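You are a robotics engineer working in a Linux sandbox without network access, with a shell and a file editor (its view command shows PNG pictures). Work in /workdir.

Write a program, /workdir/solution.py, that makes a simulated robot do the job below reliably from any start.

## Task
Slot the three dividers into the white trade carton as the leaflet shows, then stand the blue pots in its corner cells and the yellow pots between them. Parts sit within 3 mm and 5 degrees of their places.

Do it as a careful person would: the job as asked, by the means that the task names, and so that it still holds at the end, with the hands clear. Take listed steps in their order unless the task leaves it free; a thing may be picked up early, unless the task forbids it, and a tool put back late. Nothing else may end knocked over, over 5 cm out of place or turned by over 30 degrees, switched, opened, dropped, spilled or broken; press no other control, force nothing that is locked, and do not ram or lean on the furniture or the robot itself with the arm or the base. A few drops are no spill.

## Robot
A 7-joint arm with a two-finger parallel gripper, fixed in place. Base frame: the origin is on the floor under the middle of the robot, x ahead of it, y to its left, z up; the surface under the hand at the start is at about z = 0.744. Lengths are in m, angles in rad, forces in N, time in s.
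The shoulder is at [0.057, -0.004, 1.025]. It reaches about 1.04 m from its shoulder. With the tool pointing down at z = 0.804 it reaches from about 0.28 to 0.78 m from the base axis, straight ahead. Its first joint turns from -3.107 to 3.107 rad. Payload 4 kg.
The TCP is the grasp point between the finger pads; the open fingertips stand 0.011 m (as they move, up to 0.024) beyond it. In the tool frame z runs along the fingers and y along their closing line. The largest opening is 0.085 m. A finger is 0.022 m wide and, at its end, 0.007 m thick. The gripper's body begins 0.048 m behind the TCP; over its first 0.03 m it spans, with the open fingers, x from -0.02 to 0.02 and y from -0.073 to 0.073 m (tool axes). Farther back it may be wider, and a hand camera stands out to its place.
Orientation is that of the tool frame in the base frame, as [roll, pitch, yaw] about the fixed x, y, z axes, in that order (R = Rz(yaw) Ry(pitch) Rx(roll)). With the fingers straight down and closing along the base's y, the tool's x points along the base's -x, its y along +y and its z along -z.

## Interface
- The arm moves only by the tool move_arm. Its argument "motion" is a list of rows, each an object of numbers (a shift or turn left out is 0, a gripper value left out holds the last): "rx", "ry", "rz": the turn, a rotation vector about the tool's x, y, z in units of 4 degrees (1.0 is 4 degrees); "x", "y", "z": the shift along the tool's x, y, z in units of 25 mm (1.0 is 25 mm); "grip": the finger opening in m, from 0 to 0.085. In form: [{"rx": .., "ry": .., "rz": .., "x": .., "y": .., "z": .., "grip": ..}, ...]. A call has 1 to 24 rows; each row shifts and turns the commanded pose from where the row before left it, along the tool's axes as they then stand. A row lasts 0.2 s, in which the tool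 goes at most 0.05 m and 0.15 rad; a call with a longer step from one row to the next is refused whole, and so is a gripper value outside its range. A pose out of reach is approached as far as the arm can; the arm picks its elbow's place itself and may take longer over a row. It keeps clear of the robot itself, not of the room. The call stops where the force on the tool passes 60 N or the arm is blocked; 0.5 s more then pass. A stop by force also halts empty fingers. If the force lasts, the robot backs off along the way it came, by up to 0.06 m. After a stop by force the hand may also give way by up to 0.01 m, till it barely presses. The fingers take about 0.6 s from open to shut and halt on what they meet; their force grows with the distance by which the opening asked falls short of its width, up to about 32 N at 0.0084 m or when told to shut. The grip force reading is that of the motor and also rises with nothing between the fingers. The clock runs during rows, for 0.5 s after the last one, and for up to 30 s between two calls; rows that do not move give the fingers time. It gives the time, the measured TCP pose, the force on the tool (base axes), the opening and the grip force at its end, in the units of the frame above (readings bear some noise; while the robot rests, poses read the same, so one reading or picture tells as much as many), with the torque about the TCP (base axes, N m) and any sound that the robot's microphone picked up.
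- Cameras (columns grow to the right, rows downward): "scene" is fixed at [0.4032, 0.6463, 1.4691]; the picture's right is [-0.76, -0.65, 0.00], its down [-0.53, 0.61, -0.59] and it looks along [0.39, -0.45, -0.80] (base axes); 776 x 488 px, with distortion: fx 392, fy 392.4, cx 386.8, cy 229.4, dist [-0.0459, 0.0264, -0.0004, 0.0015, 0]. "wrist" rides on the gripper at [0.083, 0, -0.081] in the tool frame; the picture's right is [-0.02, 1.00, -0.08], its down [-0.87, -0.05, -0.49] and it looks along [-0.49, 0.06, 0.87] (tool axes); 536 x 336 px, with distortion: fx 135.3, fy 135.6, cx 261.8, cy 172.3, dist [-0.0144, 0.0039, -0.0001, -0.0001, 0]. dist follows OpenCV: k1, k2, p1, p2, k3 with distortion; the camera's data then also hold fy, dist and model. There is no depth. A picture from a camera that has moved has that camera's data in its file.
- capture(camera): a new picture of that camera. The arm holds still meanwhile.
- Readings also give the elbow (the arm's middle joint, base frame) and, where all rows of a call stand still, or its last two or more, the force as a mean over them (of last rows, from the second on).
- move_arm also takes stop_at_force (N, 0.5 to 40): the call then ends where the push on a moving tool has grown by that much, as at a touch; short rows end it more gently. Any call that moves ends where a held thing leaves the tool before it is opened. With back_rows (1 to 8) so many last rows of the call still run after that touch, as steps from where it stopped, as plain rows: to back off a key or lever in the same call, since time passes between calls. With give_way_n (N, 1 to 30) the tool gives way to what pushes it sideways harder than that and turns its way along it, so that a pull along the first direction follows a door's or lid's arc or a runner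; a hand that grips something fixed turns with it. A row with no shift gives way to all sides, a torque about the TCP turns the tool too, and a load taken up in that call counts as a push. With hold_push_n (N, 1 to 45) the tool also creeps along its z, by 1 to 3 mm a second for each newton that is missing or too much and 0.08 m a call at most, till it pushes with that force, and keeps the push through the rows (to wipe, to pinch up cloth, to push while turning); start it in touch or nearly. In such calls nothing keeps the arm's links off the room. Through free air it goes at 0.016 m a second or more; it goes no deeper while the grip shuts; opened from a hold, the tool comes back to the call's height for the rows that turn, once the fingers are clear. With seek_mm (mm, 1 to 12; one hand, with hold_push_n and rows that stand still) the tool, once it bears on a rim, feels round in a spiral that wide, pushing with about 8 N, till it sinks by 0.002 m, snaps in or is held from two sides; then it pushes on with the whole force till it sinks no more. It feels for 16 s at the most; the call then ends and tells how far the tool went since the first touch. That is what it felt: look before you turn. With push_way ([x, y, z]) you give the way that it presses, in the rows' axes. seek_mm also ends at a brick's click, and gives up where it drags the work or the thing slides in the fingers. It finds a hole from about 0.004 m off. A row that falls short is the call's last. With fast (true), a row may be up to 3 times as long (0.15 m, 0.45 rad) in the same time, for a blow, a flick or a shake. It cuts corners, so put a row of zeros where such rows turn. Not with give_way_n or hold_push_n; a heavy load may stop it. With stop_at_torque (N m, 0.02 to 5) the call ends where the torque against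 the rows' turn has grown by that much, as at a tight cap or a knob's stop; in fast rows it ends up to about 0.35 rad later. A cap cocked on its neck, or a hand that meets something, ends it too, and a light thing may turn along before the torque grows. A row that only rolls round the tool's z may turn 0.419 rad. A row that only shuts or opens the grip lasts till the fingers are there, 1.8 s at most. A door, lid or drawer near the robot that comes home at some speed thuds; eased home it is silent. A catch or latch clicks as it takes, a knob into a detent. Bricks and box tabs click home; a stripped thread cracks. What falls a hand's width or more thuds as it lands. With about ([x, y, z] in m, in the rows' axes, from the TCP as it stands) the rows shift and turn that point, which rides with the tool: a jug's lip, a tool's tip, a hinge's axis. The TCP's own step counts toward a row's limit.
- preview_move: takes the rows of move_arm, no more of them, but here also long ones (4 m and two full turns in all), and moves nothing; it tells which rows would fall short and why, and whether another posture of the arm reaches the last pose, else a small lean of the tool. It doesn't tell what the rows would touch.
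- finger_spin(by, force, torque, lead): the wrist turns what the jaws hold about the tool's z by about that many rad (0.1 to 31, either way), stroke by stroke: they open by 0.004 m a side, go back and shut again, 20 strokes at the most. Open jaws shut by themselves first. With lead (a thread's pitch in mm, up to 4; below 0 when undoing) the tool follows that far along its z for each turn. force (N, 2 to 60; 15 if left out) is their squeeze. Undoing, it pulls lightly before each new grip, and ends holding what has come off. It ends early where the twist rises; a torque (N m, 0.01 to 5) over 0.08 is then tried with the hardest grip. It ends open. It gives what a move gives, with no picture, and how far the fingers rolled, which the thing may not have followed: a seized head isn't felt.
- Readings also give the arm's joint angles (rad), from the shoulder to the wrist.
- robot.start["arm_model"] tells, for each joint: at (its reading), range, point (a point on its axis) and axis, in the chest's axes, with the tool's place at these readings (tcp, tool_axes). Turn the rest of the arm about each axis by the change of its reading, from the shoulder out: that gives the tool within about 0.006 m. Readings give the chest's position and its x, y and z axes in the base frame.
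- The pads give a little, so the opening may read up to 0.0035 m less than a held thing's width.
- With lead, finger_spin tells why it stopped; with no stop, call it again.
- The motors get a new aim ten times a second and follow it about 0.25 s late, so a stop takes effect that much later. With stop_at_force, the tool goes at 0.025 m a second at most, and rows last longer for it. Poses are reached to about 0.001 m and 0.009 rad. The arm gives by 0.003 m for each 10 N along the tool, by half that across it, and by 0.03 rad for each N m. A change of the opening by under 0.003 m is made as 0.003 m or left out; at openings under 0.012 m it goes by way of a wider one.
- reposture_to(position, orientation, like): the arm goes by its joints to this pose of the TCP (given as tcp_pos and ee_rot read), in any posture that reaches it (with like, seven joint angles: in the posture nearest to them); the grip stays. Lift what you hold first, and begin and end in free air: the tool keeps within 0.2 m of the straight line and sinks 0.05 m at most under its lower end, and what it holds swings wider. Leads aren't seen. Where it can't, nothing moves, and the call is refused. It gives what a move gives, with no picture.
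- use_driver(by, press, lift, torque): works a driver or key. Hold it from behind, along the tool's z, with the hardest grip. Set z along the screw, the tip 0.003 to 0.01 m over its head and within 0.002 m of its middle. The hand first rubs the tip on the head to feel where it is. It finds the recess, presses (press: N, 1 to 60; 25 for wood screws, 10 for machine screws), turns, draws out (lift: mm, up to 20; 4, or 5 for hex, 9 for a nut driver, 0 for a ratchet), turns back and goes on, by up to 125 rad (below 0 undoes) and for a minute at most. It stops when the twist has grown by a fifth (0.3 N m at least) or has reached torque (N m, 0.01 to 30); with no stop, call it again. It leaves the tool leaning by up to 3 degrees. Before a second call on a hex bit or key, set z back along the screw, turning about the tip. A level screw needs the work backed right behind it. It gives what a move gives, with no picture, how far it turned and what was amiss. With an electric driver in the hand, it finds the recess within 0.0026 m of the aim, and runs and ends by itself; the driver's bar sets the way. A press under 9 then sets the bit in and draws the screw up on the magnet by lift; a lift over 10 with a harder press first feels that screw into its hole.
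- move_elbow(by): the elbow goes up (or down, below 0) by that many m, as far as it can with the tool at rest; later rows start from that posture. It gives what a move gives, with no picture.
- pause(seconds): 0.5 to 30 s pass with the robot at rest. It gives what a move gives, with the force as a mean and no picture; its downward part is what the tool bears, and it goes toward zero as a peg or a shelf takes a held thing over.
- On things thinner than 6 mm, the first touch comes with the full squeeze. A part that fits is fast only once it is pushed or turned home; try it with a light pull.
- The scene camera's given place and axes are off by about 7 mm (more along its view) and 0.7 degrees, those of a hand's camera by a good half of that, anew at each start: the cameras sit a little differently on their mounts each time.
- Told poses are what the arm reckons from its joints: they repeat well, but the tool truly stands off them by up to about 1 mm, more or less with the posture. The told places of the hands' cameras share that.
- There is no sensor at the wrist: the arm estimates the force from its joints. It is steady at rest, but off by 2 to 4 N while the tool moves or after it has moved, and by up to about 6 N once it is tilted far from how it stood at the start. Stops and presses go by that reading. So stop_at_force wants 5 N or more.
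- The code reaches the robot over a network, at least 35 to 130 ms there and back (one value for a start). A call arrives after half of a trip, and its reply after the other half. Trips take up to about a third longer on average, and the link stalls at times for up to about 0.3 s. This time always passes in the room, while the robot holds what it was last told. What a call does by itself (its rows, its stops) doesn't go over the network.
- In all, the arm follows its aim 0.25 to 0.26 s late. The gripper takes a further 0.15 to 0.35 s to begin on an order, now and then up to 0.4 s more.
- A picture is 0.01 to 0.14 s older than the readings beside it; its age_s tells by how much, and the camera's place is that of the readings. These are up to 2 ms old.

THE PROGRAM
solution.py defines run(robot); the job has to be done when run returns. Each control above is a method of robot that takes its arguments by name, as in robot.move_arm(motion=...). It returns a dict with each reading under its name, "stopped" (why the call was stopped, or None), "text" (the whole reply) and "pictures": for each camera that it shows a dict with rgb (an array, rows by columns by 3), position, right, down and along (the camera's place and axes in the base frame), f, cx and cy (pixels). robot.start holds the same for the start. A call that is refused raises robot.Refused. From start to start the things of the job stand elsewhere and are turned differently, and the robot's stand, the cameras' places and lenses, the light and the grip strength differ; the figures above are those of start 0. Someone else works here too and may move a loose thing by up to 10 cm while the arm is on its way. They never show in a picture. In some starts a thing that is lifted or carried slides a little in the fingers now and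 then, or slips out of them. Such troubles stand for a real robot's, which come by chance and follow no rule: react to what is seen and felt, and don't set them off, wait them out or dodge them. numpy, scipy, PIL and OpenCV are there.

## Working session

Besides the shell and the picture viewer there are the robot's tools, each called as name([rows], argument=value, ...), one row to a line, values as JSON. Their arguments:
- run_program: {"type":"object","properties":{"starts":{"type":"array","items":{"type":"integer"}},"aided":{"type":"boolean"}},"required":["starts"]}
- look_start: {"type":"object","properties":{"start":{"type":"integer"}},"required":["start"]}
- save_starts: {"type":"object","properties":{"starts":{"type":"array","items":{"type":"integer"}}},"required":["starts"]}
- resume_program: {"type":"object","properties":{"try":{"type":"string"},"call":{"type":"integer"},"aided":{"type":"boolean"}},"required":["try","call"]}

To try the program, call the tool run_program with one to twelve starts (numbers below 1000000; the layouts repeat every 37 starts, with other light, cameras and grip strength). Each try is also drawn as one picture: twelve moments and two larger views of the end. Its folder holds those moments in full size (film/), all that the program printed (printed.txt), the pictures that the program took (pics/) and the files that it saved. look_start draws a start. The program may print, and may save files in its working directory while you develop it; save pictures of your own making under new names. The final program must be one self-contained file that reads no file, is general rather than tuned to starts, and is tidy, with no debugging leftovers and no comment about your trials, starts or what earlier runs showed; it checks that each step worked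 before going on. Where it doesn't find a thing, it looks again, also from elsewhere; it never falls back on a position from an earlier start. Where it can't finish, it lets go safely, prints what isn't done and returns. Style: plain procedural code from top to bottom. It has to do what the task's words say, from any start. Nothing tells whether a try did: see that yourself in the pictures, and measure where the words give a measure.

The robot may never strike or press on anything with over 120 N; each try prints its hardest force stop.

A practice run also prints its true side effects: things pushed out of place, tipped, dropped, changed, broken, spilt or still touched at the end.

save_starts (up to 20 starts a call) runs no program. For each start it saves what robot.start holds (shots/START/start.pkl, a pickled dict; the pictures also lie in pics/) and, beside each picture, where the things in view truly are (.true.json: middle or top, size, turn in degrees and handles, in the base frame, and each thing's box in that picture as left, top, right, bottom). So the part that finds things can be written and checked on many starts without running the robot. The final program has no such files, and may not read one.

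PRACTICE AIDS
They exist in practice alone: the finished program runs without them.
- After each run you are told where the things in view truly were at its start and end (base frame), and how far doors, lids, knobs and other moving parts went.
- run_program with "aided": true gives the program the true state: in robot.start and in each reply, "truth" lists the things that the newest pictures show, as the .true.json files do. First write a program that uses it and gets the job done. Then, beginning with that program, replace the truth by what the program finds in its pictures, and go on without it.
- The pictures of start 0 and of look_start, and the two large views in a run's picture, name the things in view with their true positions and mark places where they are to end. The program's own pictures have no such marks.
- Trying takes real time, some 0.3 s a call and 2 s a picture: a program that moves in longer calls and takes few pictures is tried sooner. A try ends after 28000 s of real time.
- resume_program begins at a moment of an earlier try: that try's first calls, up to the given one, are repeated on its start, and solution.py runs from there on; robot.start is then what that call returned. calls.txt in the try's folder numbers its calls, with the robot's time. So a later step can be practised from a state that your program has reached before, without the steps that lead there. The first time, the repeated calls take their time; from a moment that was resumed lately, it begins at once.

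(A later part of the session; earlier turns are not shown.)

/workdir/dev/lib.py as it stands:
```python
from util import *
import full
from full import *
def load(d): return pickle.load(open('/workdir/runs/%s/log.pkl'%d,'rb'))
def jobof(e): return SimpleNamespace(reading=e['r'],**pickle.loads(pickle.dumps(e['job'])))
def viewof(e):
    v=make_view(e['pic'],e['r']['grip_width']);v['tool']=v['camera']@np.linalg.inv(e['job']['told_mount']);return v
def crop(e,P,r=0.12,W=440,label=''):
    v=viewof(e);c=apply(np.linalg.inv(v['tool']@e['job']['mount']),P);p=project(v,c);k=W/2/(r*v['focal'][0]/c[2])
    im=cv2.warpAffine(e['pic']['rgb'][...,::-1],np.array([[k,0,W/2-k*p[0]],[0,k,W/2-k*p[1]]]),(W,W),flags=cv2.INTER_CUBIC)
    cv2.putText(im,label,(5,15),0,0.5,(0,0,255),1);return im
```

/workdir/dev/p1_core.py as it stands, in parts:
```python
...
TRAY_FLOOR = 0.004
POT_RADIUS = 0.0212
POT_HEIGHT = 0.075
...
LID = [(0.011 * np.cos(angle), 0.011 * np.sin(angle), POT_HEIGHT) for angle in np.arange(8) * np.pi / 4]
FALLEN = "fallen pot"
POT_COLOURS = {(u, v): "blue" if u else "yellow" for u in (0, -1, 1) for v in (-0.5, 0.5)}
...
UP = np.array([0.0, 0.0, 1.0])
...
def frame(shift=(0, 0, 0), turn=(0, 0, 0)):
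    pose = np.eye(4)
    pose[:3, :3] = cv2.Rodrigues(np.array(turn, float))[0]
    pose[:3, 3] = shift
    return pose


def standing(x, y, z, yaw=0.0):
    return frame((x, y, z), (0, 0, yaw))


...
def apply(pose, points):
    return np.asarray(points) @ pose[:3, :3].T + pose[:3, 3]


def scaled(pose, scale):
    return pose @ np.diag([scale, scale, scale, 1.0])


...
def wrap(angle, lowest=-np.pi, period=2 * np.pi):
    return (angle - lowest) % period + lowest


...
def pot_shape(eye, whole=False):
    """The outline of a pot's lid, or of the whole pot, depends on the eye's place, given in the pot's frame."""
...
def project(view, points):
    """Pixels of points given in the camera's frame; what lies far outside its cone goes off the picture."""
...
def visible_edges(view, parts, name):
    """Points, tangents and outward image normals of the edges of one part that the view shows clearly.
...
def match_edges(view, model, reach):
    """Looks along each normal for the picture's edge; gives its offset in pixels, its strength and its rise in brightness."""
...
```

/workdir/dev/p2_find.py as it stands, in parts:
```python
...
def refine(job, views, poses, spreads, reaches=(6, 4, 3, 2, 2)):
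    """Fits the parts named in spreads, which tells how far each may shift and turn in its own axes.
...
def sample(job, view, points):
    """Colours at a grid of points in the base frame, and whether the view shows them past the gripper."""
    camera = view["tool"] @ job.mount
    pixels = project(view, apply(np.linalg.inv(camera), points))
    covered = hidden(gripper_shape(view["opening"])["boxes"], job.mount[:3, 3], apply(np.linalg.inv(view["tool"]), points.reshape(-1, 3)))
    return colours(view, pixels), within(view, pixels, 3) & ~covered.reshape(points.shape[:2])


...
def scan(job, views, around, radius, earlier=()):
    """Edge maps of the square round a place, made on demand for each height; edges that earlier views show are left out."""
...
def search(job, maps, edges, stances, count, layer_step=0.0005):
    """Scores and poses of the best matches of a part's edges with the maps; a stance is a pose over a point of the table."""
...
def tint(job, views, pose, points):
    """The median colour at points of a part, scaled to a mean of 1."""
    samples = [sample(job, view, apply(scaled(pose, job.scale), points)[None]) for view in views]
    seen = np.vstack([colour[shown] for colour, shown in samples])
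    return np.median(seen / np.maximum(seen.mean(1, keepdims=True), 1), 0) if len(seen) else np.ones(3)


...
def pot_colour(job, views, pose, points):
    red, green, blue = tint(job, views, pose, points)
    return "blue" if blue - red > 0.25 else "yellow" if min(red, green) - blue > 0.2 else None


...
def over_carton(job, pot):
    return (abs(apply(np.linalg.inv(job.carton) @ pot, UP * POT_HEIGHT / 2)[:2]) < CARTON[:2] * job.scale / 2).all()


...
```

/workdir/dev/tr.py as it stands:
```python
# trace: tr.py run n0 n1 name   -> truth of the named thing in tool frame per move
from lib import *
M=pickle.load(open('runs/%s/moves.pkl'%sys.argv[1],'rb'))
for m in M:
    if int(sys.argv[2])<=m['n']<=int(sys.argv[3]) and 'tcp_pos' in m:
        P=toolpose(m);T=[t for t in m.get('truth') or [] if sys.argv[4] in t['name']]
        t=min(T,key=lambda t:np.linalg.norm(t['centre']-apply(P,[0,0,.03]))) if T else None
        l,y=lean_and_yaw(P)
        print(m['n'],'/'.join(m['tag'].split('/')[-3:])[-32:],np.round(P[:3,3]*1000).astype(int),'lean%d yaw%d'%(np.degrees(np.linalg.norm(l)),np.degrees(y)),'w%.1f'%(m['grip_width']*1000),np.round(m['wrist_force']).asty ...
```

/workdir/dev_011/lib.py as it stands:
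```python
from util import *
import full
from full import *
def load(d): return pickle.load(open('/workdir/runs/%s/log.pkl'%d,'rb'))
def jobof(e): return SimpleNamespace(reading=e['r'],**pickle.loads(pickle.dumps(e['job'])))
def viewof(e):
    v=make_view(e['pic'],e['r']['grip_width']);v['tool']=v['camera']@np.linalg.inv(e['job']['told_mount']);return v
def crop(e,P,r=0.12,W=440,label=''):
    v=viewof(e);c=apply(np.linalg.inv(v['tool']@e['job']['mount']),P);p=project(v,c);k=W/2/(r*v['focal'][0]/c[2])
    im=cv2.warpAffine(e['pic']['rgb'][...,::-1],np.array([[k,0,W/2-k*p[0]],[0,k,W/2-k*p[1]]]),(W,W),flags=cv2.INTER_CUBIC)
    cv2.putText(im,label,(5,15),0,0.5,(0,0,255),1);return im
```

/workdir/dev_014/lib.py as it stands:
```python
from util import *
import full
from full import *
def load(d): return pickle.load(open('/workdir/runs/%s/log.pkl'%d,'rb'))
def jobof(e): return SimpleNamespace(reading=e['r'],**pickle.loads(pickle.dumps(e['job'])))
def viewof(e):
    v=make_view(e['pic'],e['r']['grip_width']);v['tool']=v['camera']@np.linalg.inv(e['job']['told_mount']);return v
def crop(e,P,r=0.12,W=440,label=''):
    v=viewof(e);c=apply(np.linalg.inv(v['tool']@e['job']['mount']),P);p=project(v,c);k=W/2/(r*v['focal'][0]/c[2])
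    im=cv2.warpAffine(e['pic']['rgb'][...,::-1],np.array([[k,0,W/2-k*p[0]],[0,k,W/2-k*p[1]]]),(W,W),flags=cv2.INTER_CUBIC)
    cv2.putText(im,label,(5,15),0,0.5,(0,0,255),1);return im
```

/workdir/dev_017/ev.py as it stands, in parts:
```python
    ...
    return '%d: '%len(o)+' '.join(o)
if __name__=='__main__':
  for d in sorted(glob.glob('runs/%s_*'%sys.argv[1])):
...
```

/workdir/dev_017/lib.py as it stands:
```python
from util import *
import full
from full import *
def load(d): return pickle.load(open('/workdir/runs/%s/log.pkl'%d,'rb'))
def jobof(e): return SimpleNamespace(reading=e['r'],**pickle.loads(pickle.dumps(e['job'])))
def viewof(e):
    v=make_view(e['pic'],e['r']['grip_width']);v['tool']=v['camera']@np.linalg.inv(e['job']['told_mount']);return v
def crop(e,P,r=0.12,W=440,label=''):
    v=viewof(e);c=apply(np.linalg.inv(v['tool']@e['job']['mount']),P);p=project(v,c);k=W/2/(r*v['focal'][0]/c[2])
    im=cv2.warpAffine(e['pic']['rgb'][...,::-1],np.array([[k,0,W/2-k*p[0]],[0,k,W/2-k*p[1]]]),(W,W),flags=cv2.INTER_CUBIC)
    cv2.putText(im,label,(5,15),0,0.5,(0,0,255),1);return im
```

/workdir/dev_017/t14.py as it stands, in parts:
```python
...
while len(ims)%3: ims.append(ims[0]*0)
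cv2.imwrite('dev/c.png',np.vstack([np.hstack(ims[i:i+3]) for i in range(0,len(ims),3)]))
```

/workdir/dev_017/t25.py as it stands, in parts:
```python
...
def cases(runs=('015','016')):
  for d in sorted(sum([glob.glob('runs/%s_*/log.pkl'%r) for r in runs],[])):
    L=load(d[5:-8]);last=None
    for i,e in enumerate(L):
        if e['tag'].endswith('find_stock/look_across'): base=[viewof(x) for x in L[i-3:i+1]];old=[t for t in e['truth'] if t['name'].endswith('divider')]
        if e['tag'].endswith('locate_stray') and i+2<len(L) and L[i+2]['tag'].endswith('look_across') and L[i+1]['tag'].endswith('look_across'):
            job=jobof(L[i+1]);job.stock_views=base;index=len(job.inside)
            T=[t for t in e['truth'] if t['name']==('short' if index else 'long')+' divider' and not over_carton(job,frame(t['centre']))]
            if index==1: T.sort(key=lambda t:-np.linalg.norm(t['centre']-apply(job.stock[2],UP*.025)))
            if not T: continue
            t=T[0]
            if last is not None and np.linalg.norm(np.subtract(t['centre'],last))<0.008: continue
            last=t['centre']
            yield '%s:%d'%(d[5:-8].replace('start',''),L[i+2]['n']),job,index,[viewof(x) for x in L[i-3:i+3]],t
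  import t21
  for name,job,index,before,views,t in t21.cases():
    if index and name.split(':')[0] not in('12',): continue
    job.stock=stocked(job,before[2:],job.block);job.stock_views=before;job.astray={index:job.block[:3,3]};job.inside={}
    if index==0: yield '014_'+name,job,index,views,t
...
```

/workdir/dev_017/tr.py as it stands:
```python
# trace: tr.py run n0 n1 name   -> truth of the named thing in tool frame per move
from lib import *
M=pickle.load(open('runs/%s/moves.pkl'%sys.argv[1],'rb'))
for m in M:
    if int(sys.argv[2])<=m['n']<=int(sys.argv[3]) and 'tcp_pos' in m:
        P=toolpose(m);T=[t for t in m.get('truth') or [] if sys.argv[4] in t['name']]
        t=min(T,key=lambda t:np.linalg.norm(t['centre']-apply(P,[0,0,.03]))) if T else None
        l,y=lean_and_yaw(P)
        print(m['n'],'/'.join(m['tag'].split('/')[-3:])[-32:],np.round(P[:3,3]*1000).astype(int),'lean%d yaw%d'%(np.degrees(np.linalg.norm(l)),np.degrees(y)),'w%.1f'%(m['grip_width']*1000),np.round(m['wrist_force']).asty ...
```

```bash
cd /workdir; cat > dev/ev3.py <<'E'
import re,sys,glob,itertools
for d in sorted(glob.glob('runs/%s_*'%sys.argv[1])):
    o=[];n=0;R=[]
    for l in open(d+'/printed.txt'):
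        m=re.match(r'\[(\d+)\]',l)
        if m: n=m[1]
        l=l.strip()
        if l.startswith('right?'):
            R.append([float(x) for x in l.split()[1:]])
            if len(R)==8: o.append((n,'right%s'%min(R,key=lambda r:r[1]+r[2])));R=[]
        elif l.startswith('NOTE'): o.append((n,l[5:120].replace(', ',',')))
        elif l.startswith('SETBACK'): o.append((n,'!'+l.split()[1][1]+' '+' '.join(l.split(') ',1)[-1].split()[-4:])))
        elif l.startswith(('CRASH','Not done')) or 'Error' in l: o.append((n,l[:22]))
        elif 'out of reach' in l: o.append((n,'OOR'))
    s=[]
    for k,g in itertools.groupby(o,key=lambda a:a[1]):
        g=list(g);s.append(('[%s]'%g[0][0] if k[0]=='!' else '')+k+('*%d'%len(g) if len(g)>1 else ''))
    print(d[5:],'; '.join(s)[:int(sys.argv[2]) if len(sys.argv)>2 else 900])
E
python dev/ev3.py 018
```

```text
018_start11 [169]!1 not in the fingers; [246]!3 not in the fingers; hover stopped 0.0418617065220205; [288]!3 something over the carton; [305]!3 not in its cell*2; [322]!3 get round the part; [351]!3 not in the fingers; [366]!3 get round the part; OOR*3; [384]!3 get to its place; OOR*3; [401]!3 get to its place; [413]!3 get round the part; [455]!3 not in its cell*2; Not done: pot 3 of 6: ; [505]!4 not to be seen*3; fallen 0.88; right[75.0, 0.0, 1.5]; [651]!4 get round the part*2; [712]!4 not to be seen; [741]!4 middle of its cell; fallen 0.88; right[-60.0, 4.9, 1.0]; err [ 0.2  0.9 -2.8]; [773]!5 pot had fallen over; fallen 0.95; right[75.0, 31.4, 1.5]; [804]!5 round the fallen pot; fallen 0.93; right[75.0, 30.4, 1.5]; [856]!6 round the fallen pot; fallen 0.93; right[75.0, 30.5, 1.5]; [876]!6 round the fallen pot; fallen 0.92; right[75.0, 30.7, 1.5]; [907]!6 round the fallen pot; fallen 0.93; right[
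018_start13 [170]!1 not in the fingers; [253]!3 not in the fingers; [306]!3 middle of its cell; [349]!4 not in the fingers; fallen 0.93; right[-45.0, 0.5, 0.6]; err [-0.4  1.1 -4.2]; [378]!4 pot had fallen over; [466]!5 not to be seen; fallen 0.83; right[75.0, 948.1, 1.5]; [486]!5 round the fallen pot; fallen 0.82; right[75.0, 899.6, 1.5]; [510]!5 round the fallen pot; fallen 0.85; right[75.0, 990.0, 1.5]; [538]!5 round the fallen pot; fallen 0.84; right[75.0, 877.4, 1.5]; [566]!5 round the fallen pot; [598]!5 not to be seen; fallen 0.82; right[75.0, 882.2, 1.5]; [618]!5 round the fallen pot; [637]!5 not to be seen; fallen 0.8; right[75.0, 951.5, 1.5]; [661]!5 round the fallen pot; fallen 0.83; right[75.0, 968.5, 1.5]; [681]!5 round the fallen pot; [721]!5 not to be seen; OOR*3; [749]!5 get to its place; Not done: pot 5 of 6: ; OOR*3; [752]!6 get to its place; OOR*3; [758]!6 get to its place; OOR*3;
018_start14 [170]!1 not in the fingers; [251]!3 not in the fingers; [303]!4 not in the fingers
018_start15 [169]!1 not in the fingers; [253]!3 not in the fingers; [320]!4 not in the fingers; [364]!4 middle of its cell; [404]!5 go into its cell*2; [431]!5 middle of its cell; fallen 0.93; right[75.0, 20.5, 1.5]; [467]!6 round the fallen pot; fallen 0.93; right[75.0, 20.5, 1.5]; [486]!6 round the fallen pot; fallen 0.94; right[75.0, 20.9, 1.5]; [505]!6 round the fallen pot; fallen 0.94; right[75.0, 20.8, 1.5]; [524]!6 round the fallen pot; fallen 0.94; right[75.0, 20.8, 1.5]; [543]!6 round the fallen pot; fallen 0.94; right[75.0, 20.7, 1.5]; [562]!6 round the fallen pot; fallen 0.95; right[75.0, 20.8, 1.5]; [592]!6 round the fallen pot; fallen 0.93; right[75.0, 20.9, 1.5]; [611]!6 round the fallen pot; fallen 0.94; right[75.0, 21.2, 1.5]; [630]!6 round the fallen pot; fallen 0.94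; right[75.0, 20.8, 1.5]; [649]!6 round the fallen pot; fallen 0.93; right[75.0, 20.5, 1.5]; [668]!6 round the fallen 
018_start23 regrip -0.0009785806479618575; overhang 0.0002500000000000141; [76]!0 does not go in; [198]!1 not in the fingers; [243]!2 not stay in place; [295]!3 not in the fingers*2; [377]!4 not in the fingers; hover stopped 0.03864778960520018; [411]!4 something over the carton; hover stopped 0.03834778960520021; [418]!4 something over the carton; hover stopped 0.03824778960520022; [425]!4 something over the carton; hover stopped 0.03834778960520021; [432]!4 something over the carton; hover stopped 0.040047789605200244; [439]!4 something over the carton; hover stopped 0.04064778960520018; [446]!4 something over the carton; hover stopped 0.04064778960520018; [453]!4 something over the carton; hover stopped 0.03914778960520023; [460]!4 something over the carton; hover stopped 0.0404477896052002; [467]!4 something over the carton; hover stopped 0.04074778960520017; [474]!4 something over the carton; h
018_start34 [169]!1 not in the fingers; [249]!3 not in the fingers; [309]!4 not in the fingers; fallen 0.86; right[-45.0, 0.5, 0.6]; err [ 0.   0.7 -2.8]; [376]!5 pot had fallen over; fallen 0.96; right[-45.0, 0.6, 0.6]; err [ 0.1  0.9 -3.1]; [407]!5 pot had fallen over
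018_start6 [169]!1 not in the fingers; [245]!2 middle of its cell; [282]!3 not in the fingers; [347]!4 not in the fingers; fallen 0.88; right[75.0, 1.5, 1.5]; err [-1.1  0.4 -3.4]; [403]!4 pot had fallen over; fallen 0.85; right[-45.0, 0.6, 0.6]; err [-0.6 -0.2 -2.9]; [432]!4 pot had fallen over; OOR*3; [503]!5 get to its place; OOR*3; [509]!5 get to its place; OOR*3; [515]!5 get to its place; OOR*3; [521]!5 get to its place; OOR*3; [527]!5 get to its place; OOR*3; [533]!5 get to its place; OOR*3; [539]!5 get to its place; OOR*3; [545]!5 get to its place; OOR*3; [551]!5 get to its place; OOR*3; [557]!5 get to its place; OOR*3; [563]!5 get to its place; OOR*3; [569]!5 get to its place; Not done: pot 5 of 6: ; OOR*3; [572]!6 get to its place; OOR*3; [578]!6 get to its place; OOR*3; [584]!6 get to its place; OOR*3; [590]!6 get to its place; OOR*3; [596]!6 get to its place; OOR*3; [602]!6 get to its pl
018_start9 [170]!1 not in the fingers; [247]!3 not in the fingers; OOR*3; [275]!3 get to its place; [331]!4 not in the fingers; [353]!4 not to be seen*5; fallen 0.91; right[-45.0, 9.7, 0.6]; err [ 0.2 -0.9 -1.1]; [449]!4 pot had fallen over; fallen 0.93; right[-45.0, 14.2, 0.6]; OOR*3; [491]!4 get to its place; fallen 0.93; right[-45.0, 15.0, 0.6]; OOR*3; [515]!4 get to its place; fallen 0.93; right[-45.0, 14.4, 0.6]; OOR*3; [539]!4 get to its place; [539]!4 way there; nothing moved; fallen 0.94; right[-45.0, 14.0, 0.6]; OOR*3; [565]!4 get to its place; Not done: pot 4 of 6: ; fallen 0.93; right[-45.0, 14.5, 0.6]; OOR*3; [587]!5 get to its place; fallen 0.93; right[-45.0, 14.4, 0.6]; OOR*3; [611]!5 get to its place; fallen 0.94; right[-45.0, 15.0, 0.6]; OOR*3; [635]!5 get to its place; fallen 0.94; right[-45.0, 14.5, 0.6]; OOR*3; [659]!5 get to its place; [659]!5 way there; nothing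 moved; fallen 0.
```

```bash
cd /workdir; cat > dev/t33.py <<'E'
from lib import *
ims=[]
for a in sys.argv[2:]:
    s,n=a.split(':');L=load('%s_start%s'%(sys.argv[1],s))
    e=[e for e in L if e['n']<=int(n)][-1]
    im=e['pic']['rgb'][...,::-1].copy();cv2.putText(im,'%s:%d %s'%(s,e['n'],e['tag'][-30:]),(5,15),0,0.5,(0,0,255),1);ims.append(im)
ims+= [np.zeros_like(ims[0])]*(-len(ims)%3)
cv2.imwrite('dev/c.png',np.vstack([np.hstack(ims[i:i+3]) for i in range(0,len(ims),3)]))
E
python dev/t33.py 018 11:285 11:305 11:455 11:798 13:480 15:461 15:403 23:409 9:483; grep -h -A1 "pot?\|fallen?" runs/018_start6/printed.txt | tail -0; awk '/^\[49[0-9]\]/{f=1} f&&n++<25' runs/018_start6/printed.txt | cut -c1-170
```

```text
[491] pic 126 attempt/fill_cells/choose_pot/seek/survey t=1036
[493] pic 127 attempt/fill_cells/choose_pot/seek/survey t=1038
  pot? yellow [0.4142 0.6557 0.0038] 0.38
  pot? yellow [0.8718 0.6661 0.0038] 0.42
  pot? blue [0.8359 0.1863 0.0046] 0.34
  pot? yellow [0.5678 0.3688 0.0039] 0.49
  pot? yellow [0.8023 0.2835 0.0044] 0.55
  pot? yellow [0.4727 0.6325 0.0041] 0.5
  pot? yellow [0.4297 0.6235 0.0042] 0.34
  pot? yellow [0.8557 0.1396 0.0039] 0.4
  pot? yellow [0.4463 0.542  0.004 ] 0.39
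  fallen? yellow [ 0.4846 -0.2068  0.0211] 0.51
  fallen? yellow [ 0.4974 -0.2394  0.0258] 0.42
  fallen? yellow [ 0.513  -0.2855  0.0266] 0.57
[496] pic 128 attempt/fill_cells/choose_pot/seek/survey t=1064
[498] pic 129 attempt/fill_cells/choose_pot/seek/survey t=1065
[500] pic 130 attempt/fill_cells/choose_pot/seek/survey t=1067
  pot? yellow [0.8019 0.2845 0.004 ] 0.55
  pot? yellow [0.4007 0.6608 0.0042] 0.45
  pot? yellow [0.8451 0.2909 0.0042] 0.5
  pot? blue [0.6752 0.6652 0.0038] 0.62
  pot? blue [0.8471 0.1834 0.0041] 0.35
[501] STOP attempt/fill_cells/choose_pot/seek/look_closely/look_at/move_freely/move out of reach, approached as far as the arm can: row 11 (row 11: joint 4 at its end (1 
[502] STOP attempt/fill_cells/choose_pot/seek/look_closely/look_at/move_freely/move out of reach, approached as far as the arm can: row 1 (row 1: joint 4 at its end (1 is
[503] STOP attempt/fill_cells/choose_pot/seek/look_closely/look_at/move_freely/move out of reach, approached as far as the arm can: row 1 (row 1: joint 4 at its end (1 is
```

View /workdir/dev/c.png

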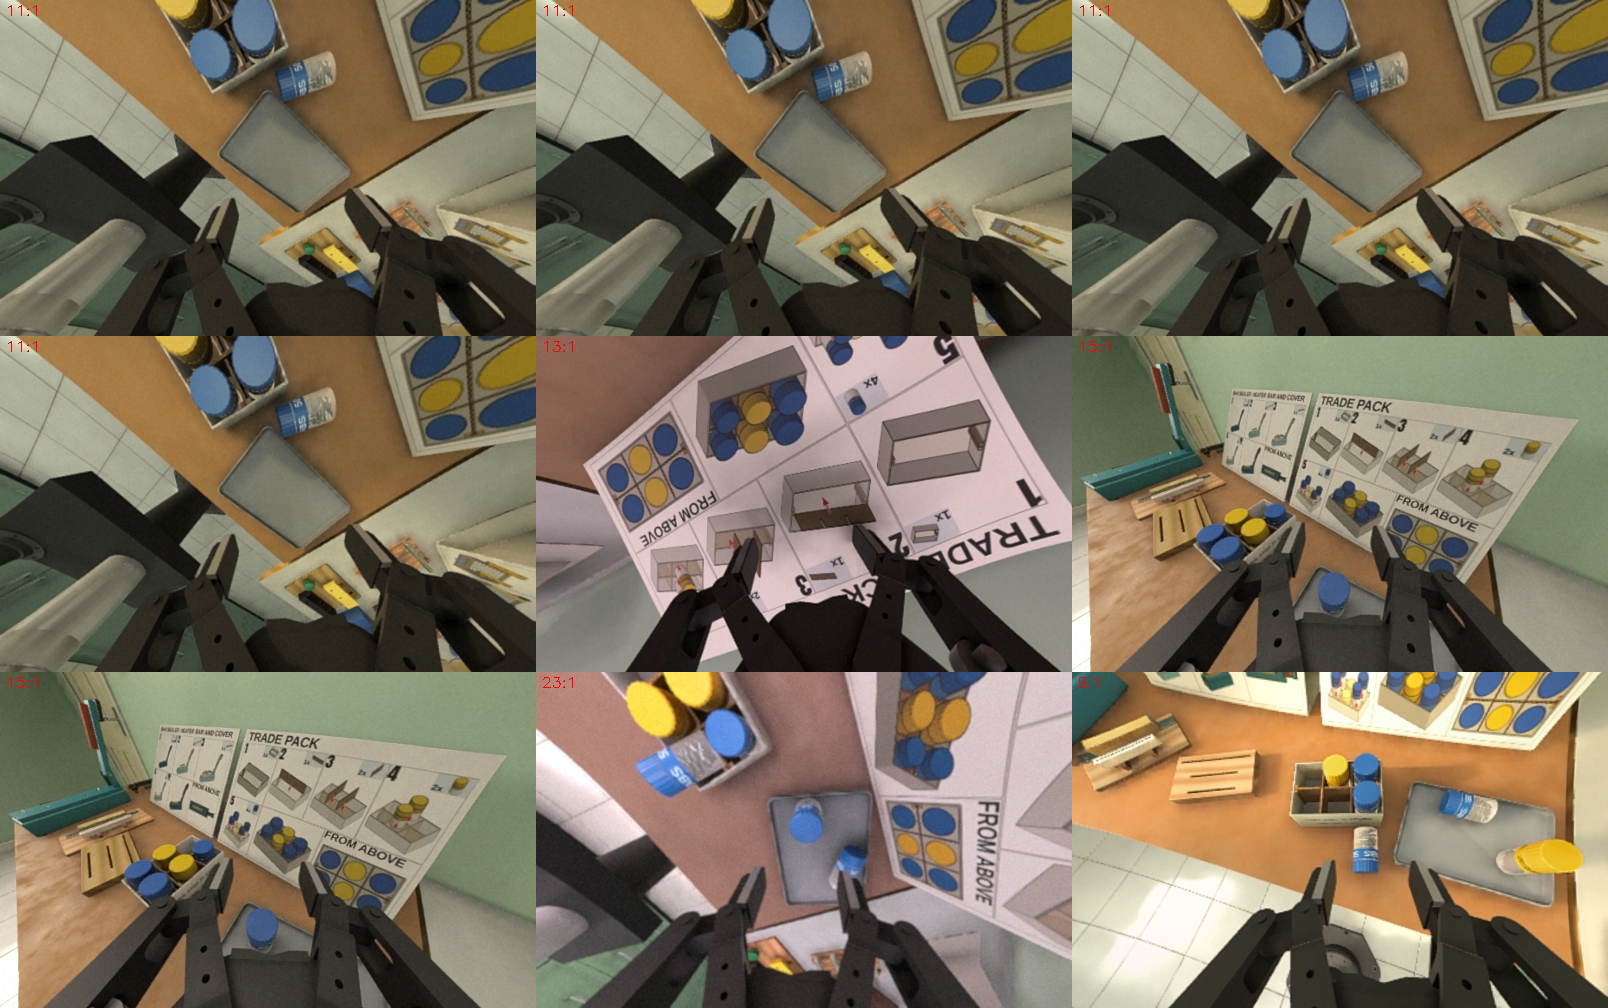

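```bash
cd /workdir; sed -i 's/for e in L if/for e in L[:-1] if/' dev/t33.py; python dev/t33.py 018 11:254 11:305 11:316 11:455 11:470 15:396 15:403 9:345 23:243; grep -h "pot?" runs/018_start13/printed.txt | awk '$NF>0.6' | sed 's/\[ /[/' | awk '{gsub(/\[/,"",$3); if ($3>0.76) print}' | head -5
```

```text
pot? blue 0.7959 0.0391 0.0037] 0.61
pot? yellow 0.7849 0.0784 0.0039] 0.7
pot? blue 0.8272 0.1423 0.0042] 0.64
pot? blue 0.7969 0.1289 0.0038] 0.68
pot? yellow 0.8159 0.0896 0.004 ] 0.62
```

View /workdir/dev/c.png

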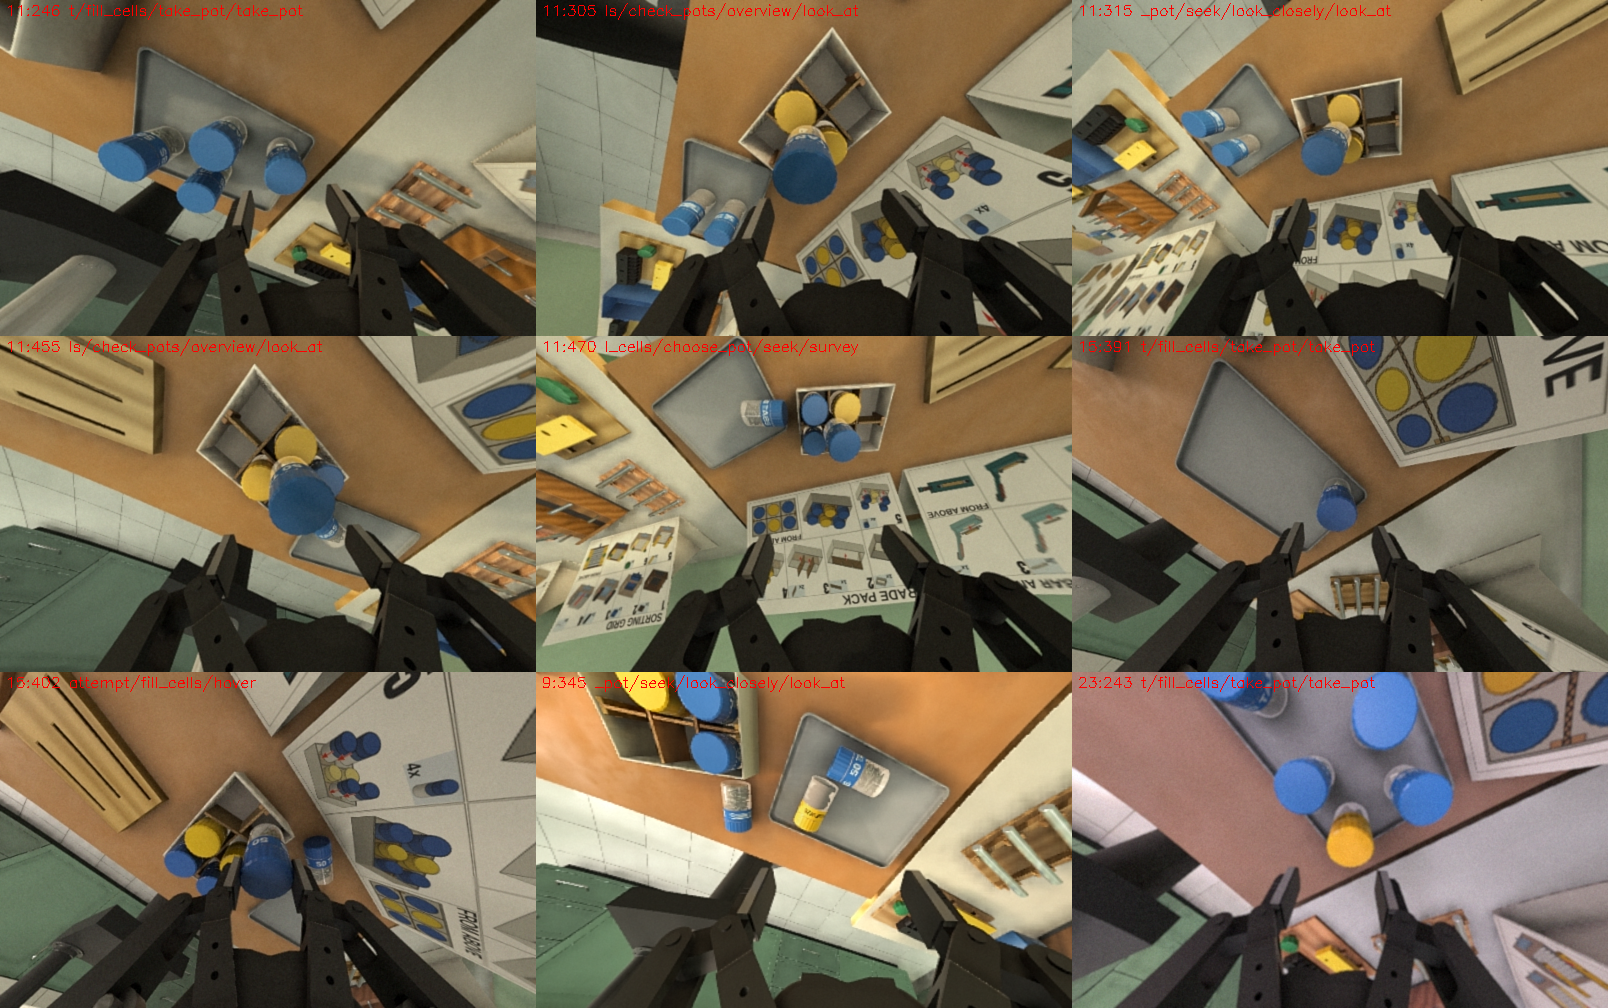

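```bash
cd /workdir; cat > dev/t34.py <<'E'
from lib import *
for d in sorted(sum([glob.glob('runs/%s_*/moves.pkl'%a) for a in sys.argv[1:]],[])):
    last=None;o=[]
    for m in pickle.load(open(d,'rb')):
        T=m.get('truth') or [];c=[t for t in T if 'carton' in t['name']];s=[t for t in T if t['name']=='short divider']
        if not c or len(s)<2 or not any(k in m['tag'] for k in('square','fill_cells')): continue
        a=np.array([wrap(t['yaw']-c[0]['yaw'],-45,90) for t in s])
        if last is None or abs(a-last).max()>1.5: o.append('%d %s %s'%(m['n'],'/'.join(m['tag'].split('/')[-2:]) if last is not None else '',a.astype(int)));last=a
    print(d[5:-10],'; '.join(o))
E
python dev/t34.py 018 012; python dev/tr.py 018_start23 234 246 yellow | cut -c1-150; python - <<'E'
import sys;sys.path.insert(0,'dev')
from lib import *
for e in load('018_start23'):
    if 225<e['n']<260: print(e['n'],[np.round(t['centre'],3).tolist() for t in e['truth'] if t['name'].startswith('yellow sl')])
E
awk '/^\[238\]/{f=1} f&&n++<16' runs/018_start23/printed.txt | cut -c1-100;  awk '/^\[335\]/{f=1} f&&n++<90' runs/018_start9/printed.txt | awk '!/\?/ || $NF>0.58' | cut -c1-100
```

```text
012_start12 140  [ 0 -1]
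012_start14 140  [2 0]
012_start15 140  [ 0 -1]
012_start18 140  [1 0]
012_start22 141  [ 2 -1]
012_start23 141  [-1 -1]
012_start24 158  [-1 -1]
012_start25 140  [0 0]
012_start26 140  [ 1 -1]
012_start5 140  [ 0 -1]
012_start8 140  [0 1]
018_start11 142  [0 0]
018_start13 142  [ 1 -1]; 261 take_pot/move [ 1 -8]
018_start14 143  [1 0]
018_start15 142  [1 0]; 304 move_freely/move [ 1 12]; 372 centre_pot/move [-2 11]; 424 set_pot_down/move [-1  7]; 425 set_pot_down/move [-1  5]
018_start23 171  [0 0]
018_start34 142  [ 0 -1]; 257 take_pot/move [-7 -1]
018_start6 142  [0 0]
018_start9 143  [-1 -1]
234 look_at/move_freely/move [576 197 892] lean0 yaw-122 w85.3 [-2  0  1]  | [ 66  24 115] (0, -44.0, [0.741, 0.813])
236 rise/move_freely/move [577 197 925] lean0 yaw-122 w85.3 [-2  2  2]  | [ 66  24 148] (0, -44.0, [0.741, 0.813])
237 look_at/move_freely/move [661 -88 940] lean8 yaw-37 w85.3 [0 0 0]  | [ 37   6 164] (0, -65.0, [0.741, 0.814])
239 look_at/move_freely/move [ 590 -108  921] lean0 yaw-128 w85.3 [-2  0  1]  | [ 41   5 144] (0, -65.0, [0.741, 0.814])
241 travel/move_freely/move [620 -78 925] lean0 yaw-119 w57.1 [-2 -1  1]  | [  0   0 148] (0, -65.0, [0.741, 0.814])
242 travel/move_freely/move [620 -78 861] lean0 yaw-119 w57.1 [-2 -1  1]  | [ 6  7 84] (0, -65.0, [0.741, 0.814])
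244 attempt/take_posture/move [620 -79 926] lean0 yaw-119 w57.1 [-1  1  0]  | [ 21  21 149] (0, -65.0, [0.741, 0.814])
245 attempt/take_posture/move [ 520  120 1050] lean0 yaw-119 w57.1 [-1  0  0]  | [160  37 273] (0, -44.0, [0.741, 0.813])
246 attempt/take_posture [ 520  120 1050] lean0 yaw0 w57.1 [-1  1  2]  | [-112  121  272] (0, -44.0, [0.741, 0.813])
226 [[0.632, 0.241, 0.832], [0.62, -0.079, 0.777]]
235 [[0.632, 0.24, 0.777], [0.62, -0.079, 0.777]]
238 [[0.632, 0.24, 0.777], [0.62, -0.079, 0.777]]
240 [[0.632, 0.24, 0.777], [0.62, -0.079, 0.777]]
243 [[0.632, 0.24, 0.777], [0.639, -0.074, 0.778]]
248 [[0.632, 0.24, 0.777], [0.648, -0.071, 0.777]]
250 [[0.632, 0.24, 0.777], [0.648, -0.071, 0.777]]
252 [[0.632, 0.24, 0.777], [0.648, -0.071, 0.777]]
254 [[0.632, 0.24, 0.777], [0.648, -0.071, 0.777]]
257 [[0.632, 0.24, 0.777], [0.648, -0.071, 0.777]]
[238] pic 57 attempt/fill_cells/choose_pot/seek/look_closely/look_at t=403
[240] pic 58 attempt/fill_cells/choose_pot/seek/look_closely/look_at t=407
  pot? blue [ 0.6227 -0.013   0.002 ] 0.93
  pot? yellow [ 0.6201 -0.0784  0.0035] 0.91
  pot? blue [ 0.702  -0.0651  0.0028] 0.92
  pot? blue [0.6957 0.001  0.0032] 0.72
  pot? blue [0.7602 0.025  0.0039] 0.57
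  pot? blue [ 0.7631 -0.0552  0.0037] 0.42
  pot? yellow [ 0.761  -0.0162  0.0039] 0.55
  pot? blue [0.621  0.0714 0.0035] 0.55
  pot? yellow [ 0.5117 -0.2295  0.0042] 0.37
  pot? yellow [ 0.5226 -0.181   0.0039] 0.41
[243] pic 59 attempt/fill_cells/take_pot/take_pot t=410
pre {(0, 0.5): np.float64(0.26010082541664836)} [ 1.32 -4.27  0.06]
SETBACK (2,) the pot does not stay in place
[248] pic 60 attempt/fill_cells/choose_pot/seek/look_closely/look_at t=421
```

```bash
cd /workdir; python dev/tr.py 018_start34 248 260 pot | cut -c1-150;python dev/tr.py 018_start34 250 260 short | cut -d'|' -f2 | tr '\n' ' '; echo; python dev/tr.py 018_start15 298 305 pot | cut -c1-150;  awk '/^\[33[3-9]\]/{f=1} f&&n++<110' runs/018_start9/printed.txt | awk '!/\?/ || $NF>0.58' | cut -c1-100
```

```text
248 travel/move_freely/move [483  96 871] lean0 yaw-109 w58.5 [0 0 1]  | [-1  1 85] (0, -121.0, [0.749, 0.823])
250 take_pot/grasp/move [484  93 859] lean0 yaw-109 w58.5 [-1  1  1]  | [ 1  1 73] (0, -121.0, [0.749, 0.823])
251 take_pot/grasp/move [485  94 830] lean0 yaw-109 w58.5 [-1  1  1]  | [-1 -1 44] (0, -121.0, [0.749, 0.823])
252 take_pot/take_pot/grasp [484  95 826] lean0 yaw-109 w58.5 [-1  0  1]  | [ 0  1 40] (0, -121.0, [0.749, 0.823])
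253 grasp/take_hold/set_grip [483  95 826] lean0 yaw-109 w40.8 [0 1 1]  | [-1  0 40] (0, -121.0, [0.749, 0.823])
254 take_pot/take_pot/move [484  95 876] lean0 yaw-109 w40.8 [0 1 0]  | [-1  0 40] (0, -121.0, [0.799, 0.873])
255 rise/move_freely/move [483  94 933] lean0 yaw-109 w40.8 [ 0  1 -1]  | [ 0  0 40] (0, -121.0, [0.856, 0.93])
256 fill_cells/take_pot/move [522 260 933] lean0 yaw-109 w40.8 [ 0  1 -1]  | [ 0  0 40] (0, -121.0, [0.856, 0.931])
257 fill_cells/take_pot/move [542 357 934] lean0 yaw-109 w50.0 [-1  0  1]  | [-31  30 148] (0, 108.0, [0.749, 0.823])
258 fill_cells/take_pot/set_grip [542 358 933] lean0 yaw-109 w0.0 [0 0 1]  | [-31  30 147] (0, 108.0, [0.749, 0.823])
259 look_at/move_freely/move [ 533  252 1009] lean0 yaw-30 w0.0 [0 1 1]  | [-11  23 223] (0, 62.0, [0.749, 0.823])
260 move/check_hold/set_grip [ 533  252 1009] lean0 yaw-30 w13.9 [0 1 1]  | [-11  24 223] (0, 62.0, [0.749, 0.823])
 [206 -22  86] (2, 176.0, [0.749, 0.799])  [204 -24  56] (2, 176.0, [0.749, 0.799])  [205 -23  51] (2, 176.0, [0.749, 0.799])  [205 -22  51] (2, 176.0, [0.749, 0.799])  [205 -23 101] (2, 176.0, [0.749, 0.799])  [206 -22 158] (2, 176.0, [0.749, 0.799])  [ 37  -2 159] (2, 176.0, [0.749, 0.799])  [-13  -1 160] (0, 175.0, [0.749, 0.799])  [-13  -1 159] (0, 175.0, [0.749, 0.799])  [ 23  35 235] (0, 169.0, [0.749, 0.799])  [ 23  35 235] (0, 169.0, [0.749, 0.799]) 
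298 fill_cells/set_pot_down/move [594 230 824] lean0 yaw-118 w42.9 [2 0 0]  | [ 0  0 42] (0, 173.0, [0.744, 0.82])
299 fill_cells/set_pot_down/move [596 228 823] lean0 yaw-118 w42.9 [1 0 0]  | [ 0 -1 41] (1, 173.0, [0.743, 0.82])
300 fill_cells/set_pot_down/move [595 230 817] lean0 yaw-119 w42.9 [1 0 3]  | [ 0 -1 42] (0, 173.0, [0.737, 0.814])
301 set_pot_down/release/set_grip [595 230 817] lean0 yaw-119 w52.0 [1 0 2]  | [-1  0 42] (0, 173.0, [0.737, 0.814])
302 set_pot_down/release/move [594 229 856] lean0 yaw-119 w52.0 [2 0 0]  | [ 0  0 82] (0, 173.0, [0.737, 0.814])
303 rise/move_freely/move [594 229 923] lean0 yaw-119 w52.0 [2 0 1]  | [39 41 71] (0, -86.0, [0.814, 0.89])
304 look_at/move_freely/move [628 236 899] lean0 yaw-117 w86.1 [ 1 -1  7]  | [25 34 48] (11, -85.0, [0.81, 0.894])
[339] pic 84 attempt/fill_cells/choose_pot/seek/look_closely/look_at t=601
[341] pic 85 attempt/fill_cells/choose_pot/seek/look_closely/look_at t=604
  fallen? yellow [ 0.5658 -0.2726  0.0239] 0.94
  fallen? blue [ 0.5394 -0.1449  0.0165] 0.92
  fallen? yellow [ 0.6246 -0.0295  0.0883] 0.65
[343] pic 86 attempt/fill_cells/choose_pot/seek/look_closely/look_at t=610
[345] pic 87 attempt/fill_cells/choose_pot/seek/look_closely/look_at t=614
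  pot? blue [ 0.73   -0.3196  0.0042] 0.6
  fallen? yellow [ 0.5658 -0.2727  0.0237] 0.88
  fallen? blue [ 0.5406 -0.143   0.0184] 0.83
  fallen? blue [ 0.5748 -0.3472  0.0203] 0.84
  fallen? blue [ 0.5323 -0.2629  0.0244] 0.68
[347] pic 88 attempt/fill_cells/choose_pot/seek/look_closely/look_at t=621
[349] pic 89 attempt/fill_cells/choose_pot/seek/look_closely/look_at t=624
  fallen? blue [ 0.5737 -0.3462  0.0213] 0.83
[351] pic 90 attempt/fill_cells/choose_pot/seek/look_closely/look_at t=631
[353] pic 91 attempt/fill_cells/choose_pot/seek/look_closely/look_at t=634
  fallen? blue [ 0.5751 -0.3461  0.0228] 0.91
  fallen? yellow [ 0.5647 -0.2715  0.0217] 0.85
```

```bash
cd /workdir; cat > dev/t35.py <<'E'
from lib import *
def cases(runs,part):
  for n,d in enumerate(sorted(sum([glob.glob('runs/%s_*/log.pkl'%r) for r in runs],[]))):
    if n%2!=part: continue
    L=load(d[5:-8]);i=0;seen=[]
    while i<len(L)-3:
        t=L[i]['tag']
        if 'pot' in t and 'seek' in t and t.endswith('look_at') and L[i+1]['tag']==t: E,kind=L[i:i+2],'close'
        elif 'pot' in t and t.endswith('survey') and L[i+2]['tag']==t: E,kind=L[i:i+3],'survey'
        else: i+=1;continue
        i+=len(E);key=np.r_[E[1]['r']['tcp_pos'],len(E[0]['job']['inside'])]
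        if any(np.linalg.norm(key-s)<.02 for s in seen): continue
        seen.append(key);yield d[5:-8].replace('start','')+':%d'%E[0]['n'],E,kind
if __name__=='__main__':
  R=[]
  for name,E,kind in cases(('012','018'),int(sys.argv[1])):
    job=jobof(E[0]);views=[viewof(e) for e in E];T=[t for e in E for t in e['truth'] if t['name'].endswith('pot')]
    around,radius=((0.55,0.15),0.55) if kind=='survey' else (apply(views[1]['tool'],job.mount[:3,3]+0.22*np.array([-.2,0,.98])),0.16)
    filled=[(job.carton @ job.inside[cell])[:2, 3] for cell in POT_COLOURS if cell in job.inside]
    for sc, pose in search(job, scan(job, views, around, radius), pot_shape(UP)["edges"][::2], [frame(UP * TRAY_FLOOR)], 20):
        colour = pot_colour(job, views, pose, LID)
        if colour and all(np.linalg.norm(pose[:2, 3] - place) > 0.035 for place in filled):
            r = refine(job, views, {"pot": pose}, {"pot": [0.004, 0.004, 0.001, 0, 0, 0]}, (4, 3, 2));p=r.poses['pot']
            if r.shares['pot']<0.45: continue
            w = refine(job, views, {FALLEN: p}, {FALLEN: [0]*6}, (2,))
            ring=[(0.017*np.cos(a),0.017*np.sin(a),POT_HEIGHT) for a in np.arange(24)*np.pi/12]
            m=tint(job,views,p,LID);S=[sample(job,v,apply(scaled(p,job.scale),ring)[None]) for v in views];C=np.vstack([c[s] for c,s in S]);C=C/np.maximum(C.mean(1,keepdims=True),1)
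            t=min(T,key=lambda t:np.linalg.norm(t['centre']-apply(p,UP*.0375)));e=np.linalg.norm(t['centre']-apply(p,UP*.0375))
            R.append(dict(name=name,kind=kind,sc=sc,s=r.shares['pot'],n=r.counts['pot'],w=w.shares[FALLEN],u=np.mean(np.linalg.norm(C-m,axis=1)<0.3*np.linalg.norm(m-1)) if len(C) else 0,seen=len(C)/24/len(views),true=e<.008 and t['tilt']<15,e=e,off=np.linalg.norm(p[:2,3]-np.array(around)[:2]),dz=p[2,3]-pose[2,3]))
  pickle.dump(R,open('/tmp/sp%s.pkl'%sys.argv[1],'wb'))
E
time (python dev/t35.py 0 & python dev/t35.py 1; wait)
cat > dev/t36.py <<'E'
from lib import *
R=sum([pickle.load(open('/tmp/sp%d.pkl'%i,'rb')) for i in (0,1)],[])
for lab,f in (('true centred',lambda r:r['true'] and r['kind']=='close' and r['off']<.05),('true periph',lambda r:r['true'] and r['kind']=='close' and r['off']>=.05),('true survey',lambda r:r['true'] and r['kind']!='close'),('false close',lambda r:not r['true'] and r['kind']=='close' and r['s']>.55),('false survey',lambda r:not r['true'] and r['kind']!='close' and r['s']>.55)):
    X=[r for r in R if f(r)];print(lab,len(X))
    for k in('sc','s','w','u','seen'): print('   ',k,np.round(np.percentile([r[k] for r in X],[0,2,10,50,90,98,100]),2))
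E
python dev/t36.py
```

```text
true centred 128
    sc [62.12 85.93 88.34 91.85 95.   96.2  97.42]
    s [0.57 0.74 0.81 0.89 0.91 0.92 0.93]
    w [0.54 0.6  0.68 0.76 0.86 0.9  0.93]
    u [0.6  0.98 1.   1.   1.   1.   1.  ]
    seen [1. 1. 1. 1. 1. 1. 1.]
true periph 319
    sc [46.12 70.69 76.87 88.   93.23 95.02 96.46]
    s [0.46 0.58 0.66 0.8  0.89 0.92 0.94]
    w [0.5  0.59 0.66 0.76 0.84 0.88 0.91]
    u [0.83 0.96 1.   1.   1.   1.   1.  ]
    seen [0.4  0.5  0.72 1.   1.   1.   1.  ]
true survey 140
    sc [59.5  66.93 73.33 83.92 89.3  91.91 95.21]
    s [0.62 0.68 0.76 0.86 0.92 0.93 0.93]
    w [0.5  0.53 0.63 0.75 0.83 0.85 0.9 ]
    u [0.69 0.76 0.93 1.   1.   1.   1.  ]
    seen [0.33 0.33 0.67 1.   1.   1.   1.  ]
false close 75
    sc [31.17 41.07 53.99 73.92 87.34 91.91 93.29]
    s [0.55 0.55 0.55 0.58 0.63 0.65 0.68]
    w [0.17 0.23 0.3  0.4  0.47 0.53 0.57]
    u [0.   0.02 0.12 0.38 0.81 1.   1.  ]
    seen [0.12 0.38 0.5  0.65 1.   1.   1.  ]
false survey 21
    sc [43.79 44.31 45.54 52.33 59.38 63.19 63.79]
    s [0.55 0.55 0.55 0.56 0.62 0.62 0.62]
    w [0.28 0.29 0.34 0.4  0.44 0.47 0.48]
    u [0.17 0.22 0.33 0.46 0.85 0.94 1.  ]
    seen [0.33 0.33 0.33 0.67 1.   1.   1.  ]
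real	2m12.513s
user	4m10.767s
sys	0m2.104s
```

```bash
cd /workdir; cat >> dev/t36.py <<'E'
print()
for lab,g in (('s+w',lambda r:r['s']+r['w']),('w',lambda r:r['w']),('s+w+u/2',lambda r:r['s']+r['w']+r['u']/2),('s+u/2',lambda r:r['s']+r['u']/2)):
    print(lab,np.round(sorted(g(r) for r in R if r['true'])[:10],2),np.round(sorted(g(r) for r in R if not r['true'])[-6:],2))
print([(r['name'],round(r['s'],2),round(r['w'],2),round(r['off'],2)) for r in R if r['true'] and r['s']+r['w']<1.25])
E
python dev/t36.py | tail -5
```

```text
s+w [1.1  1.13 1.19 1.19 1.2  1.2  1.21 1.24 1.25 1.25] [1.09 1.11 1.15 1.16 1.19 1.2 ]
w [0.5  0.5  0.52 0.53 0.53 0.53 0.54 0.54 0.55 0.55] [0.49 0.51 0.52 0.53 0.53 0.57]
s+w+u/2 [1.57 1.6  1.63 1.69 1.69 1.7  1.7  1.71 1.74 1.74] [1.51 1.51 1.54 1.55 1.56 1.65]
s+u/2 [0.88 0.96 1.03 1.03 1.05 1.06 1.07 1.07 1.08 1.09] [1.05 1.06 1.07 1.08 1.11 1.13]
[('012_12:155', np.float64(0.57), np.float64(0.64), np.float64(0.14)), ('018_13:247', np.float64(0.53), np.float64(0.67), np.float64(0.08)), ('012_14:183', np.float64(0.56), np.float64(0.68), np.float64(0.15)), ('012_14:211', np.float64(0.53), np.float64(0.57), np.float64(0.16)), ('012_23:184', np.float64(0.46), np.float64(0.74), np.float64(0.15)), ('012_25:155', np.float64(0.63), np.float64(0.5), np.float64(0.16)), ('012_5:183', np.float64(0.64), np.float64(0.55), np.float64(0.16)), ('018_14:263', np.float64(0.64), np.float64(0.56), np.float64(0.04))]
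```

```bash
cd /workdir; cat > dev/t37.py <<'E'
from lib import *
rows=[]
for s in ('34','14','15'):
  for e in load('018_start'+s):
    if not('pot' in e['tag'] and e['tag'].endswith(('look_at','take_pot'))) or e['n']>300: continue
    job=jobof(e);v=viewof(e);cam=np.linalg.inv(v['tool']@job.mount)
    P=[scaled(standing(*t['centre'][:2],t['centre'][2]-.0375*job.scale),job.scale) for t in e['truth'] if t['name'].endswith('pot') and t['tilt']<2 and not over_carton(job,frame(t['centre']))]
    for k,p in enumerate(P):
        parts={'gripper':np.linalg.inv(job.mount),**{('p',j):cam@q for j,q in enumerate(P) if j!=k},FALLEN:cam@p}
        m=visible_edges(v,parts,FALLEN)
        if len(m['points'])<20: continue
        o,st,_=match_edges(v,m,3)
        for pt,n,oo,ss,px in zip(m['points'],m['normal'],o,st,m['pixels']):
            g=[(project(v,apply(parts[FALLEN],pt+d))-px)@n for d in (pt*[1,1,0]/POT_RADIUS*.001,UP*.001)]
            rows.append((round(pt[2]*1000),*g,oo,ss))
rows=np.array(rows)
for z in sorted(set(rows[:,0])):
    r=rows[(rows[:,0]==z)&(rows[:,4]>5)]
    if z in(0,38,75): print(z,'ring',len(r),np.linalg.lstsq(r[:,1:3],r[:,3],rcond=None)[0].round(2))
    else: print(z,np.median(r[:,3]/r[:,1]).round(2),end='; ')
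E
python dev/t37.py
```

```text
0.0 ring 4365 [-0.8  -0.28]
4.0 -0.11; 7.0 -0.13; 10.0 -0.26; 13.0 -0.45; 16.0 -0.52; 19.0 -0.97; 22.0 -1.32; 25.0 -1.68; 28.0 -1.41; 31.0 -1.29; 34.0 -1.05; 37.0 -0.93; 38.0 ring 4663 [-1.   -1.79]
40.0 -0.96; 43.0 -0.91; 46.0 -0.91; 49.0 -0.8; 52.0 -0.77; 55.0 -0.69; 58.0 -0.63; 61.0 -0.53; 64.0 -0.5; 67.0 -0.45; 70.0 -0.42; 73.0 -0.47; 75.0 ring 8714 [-0.55 -1.38]
```

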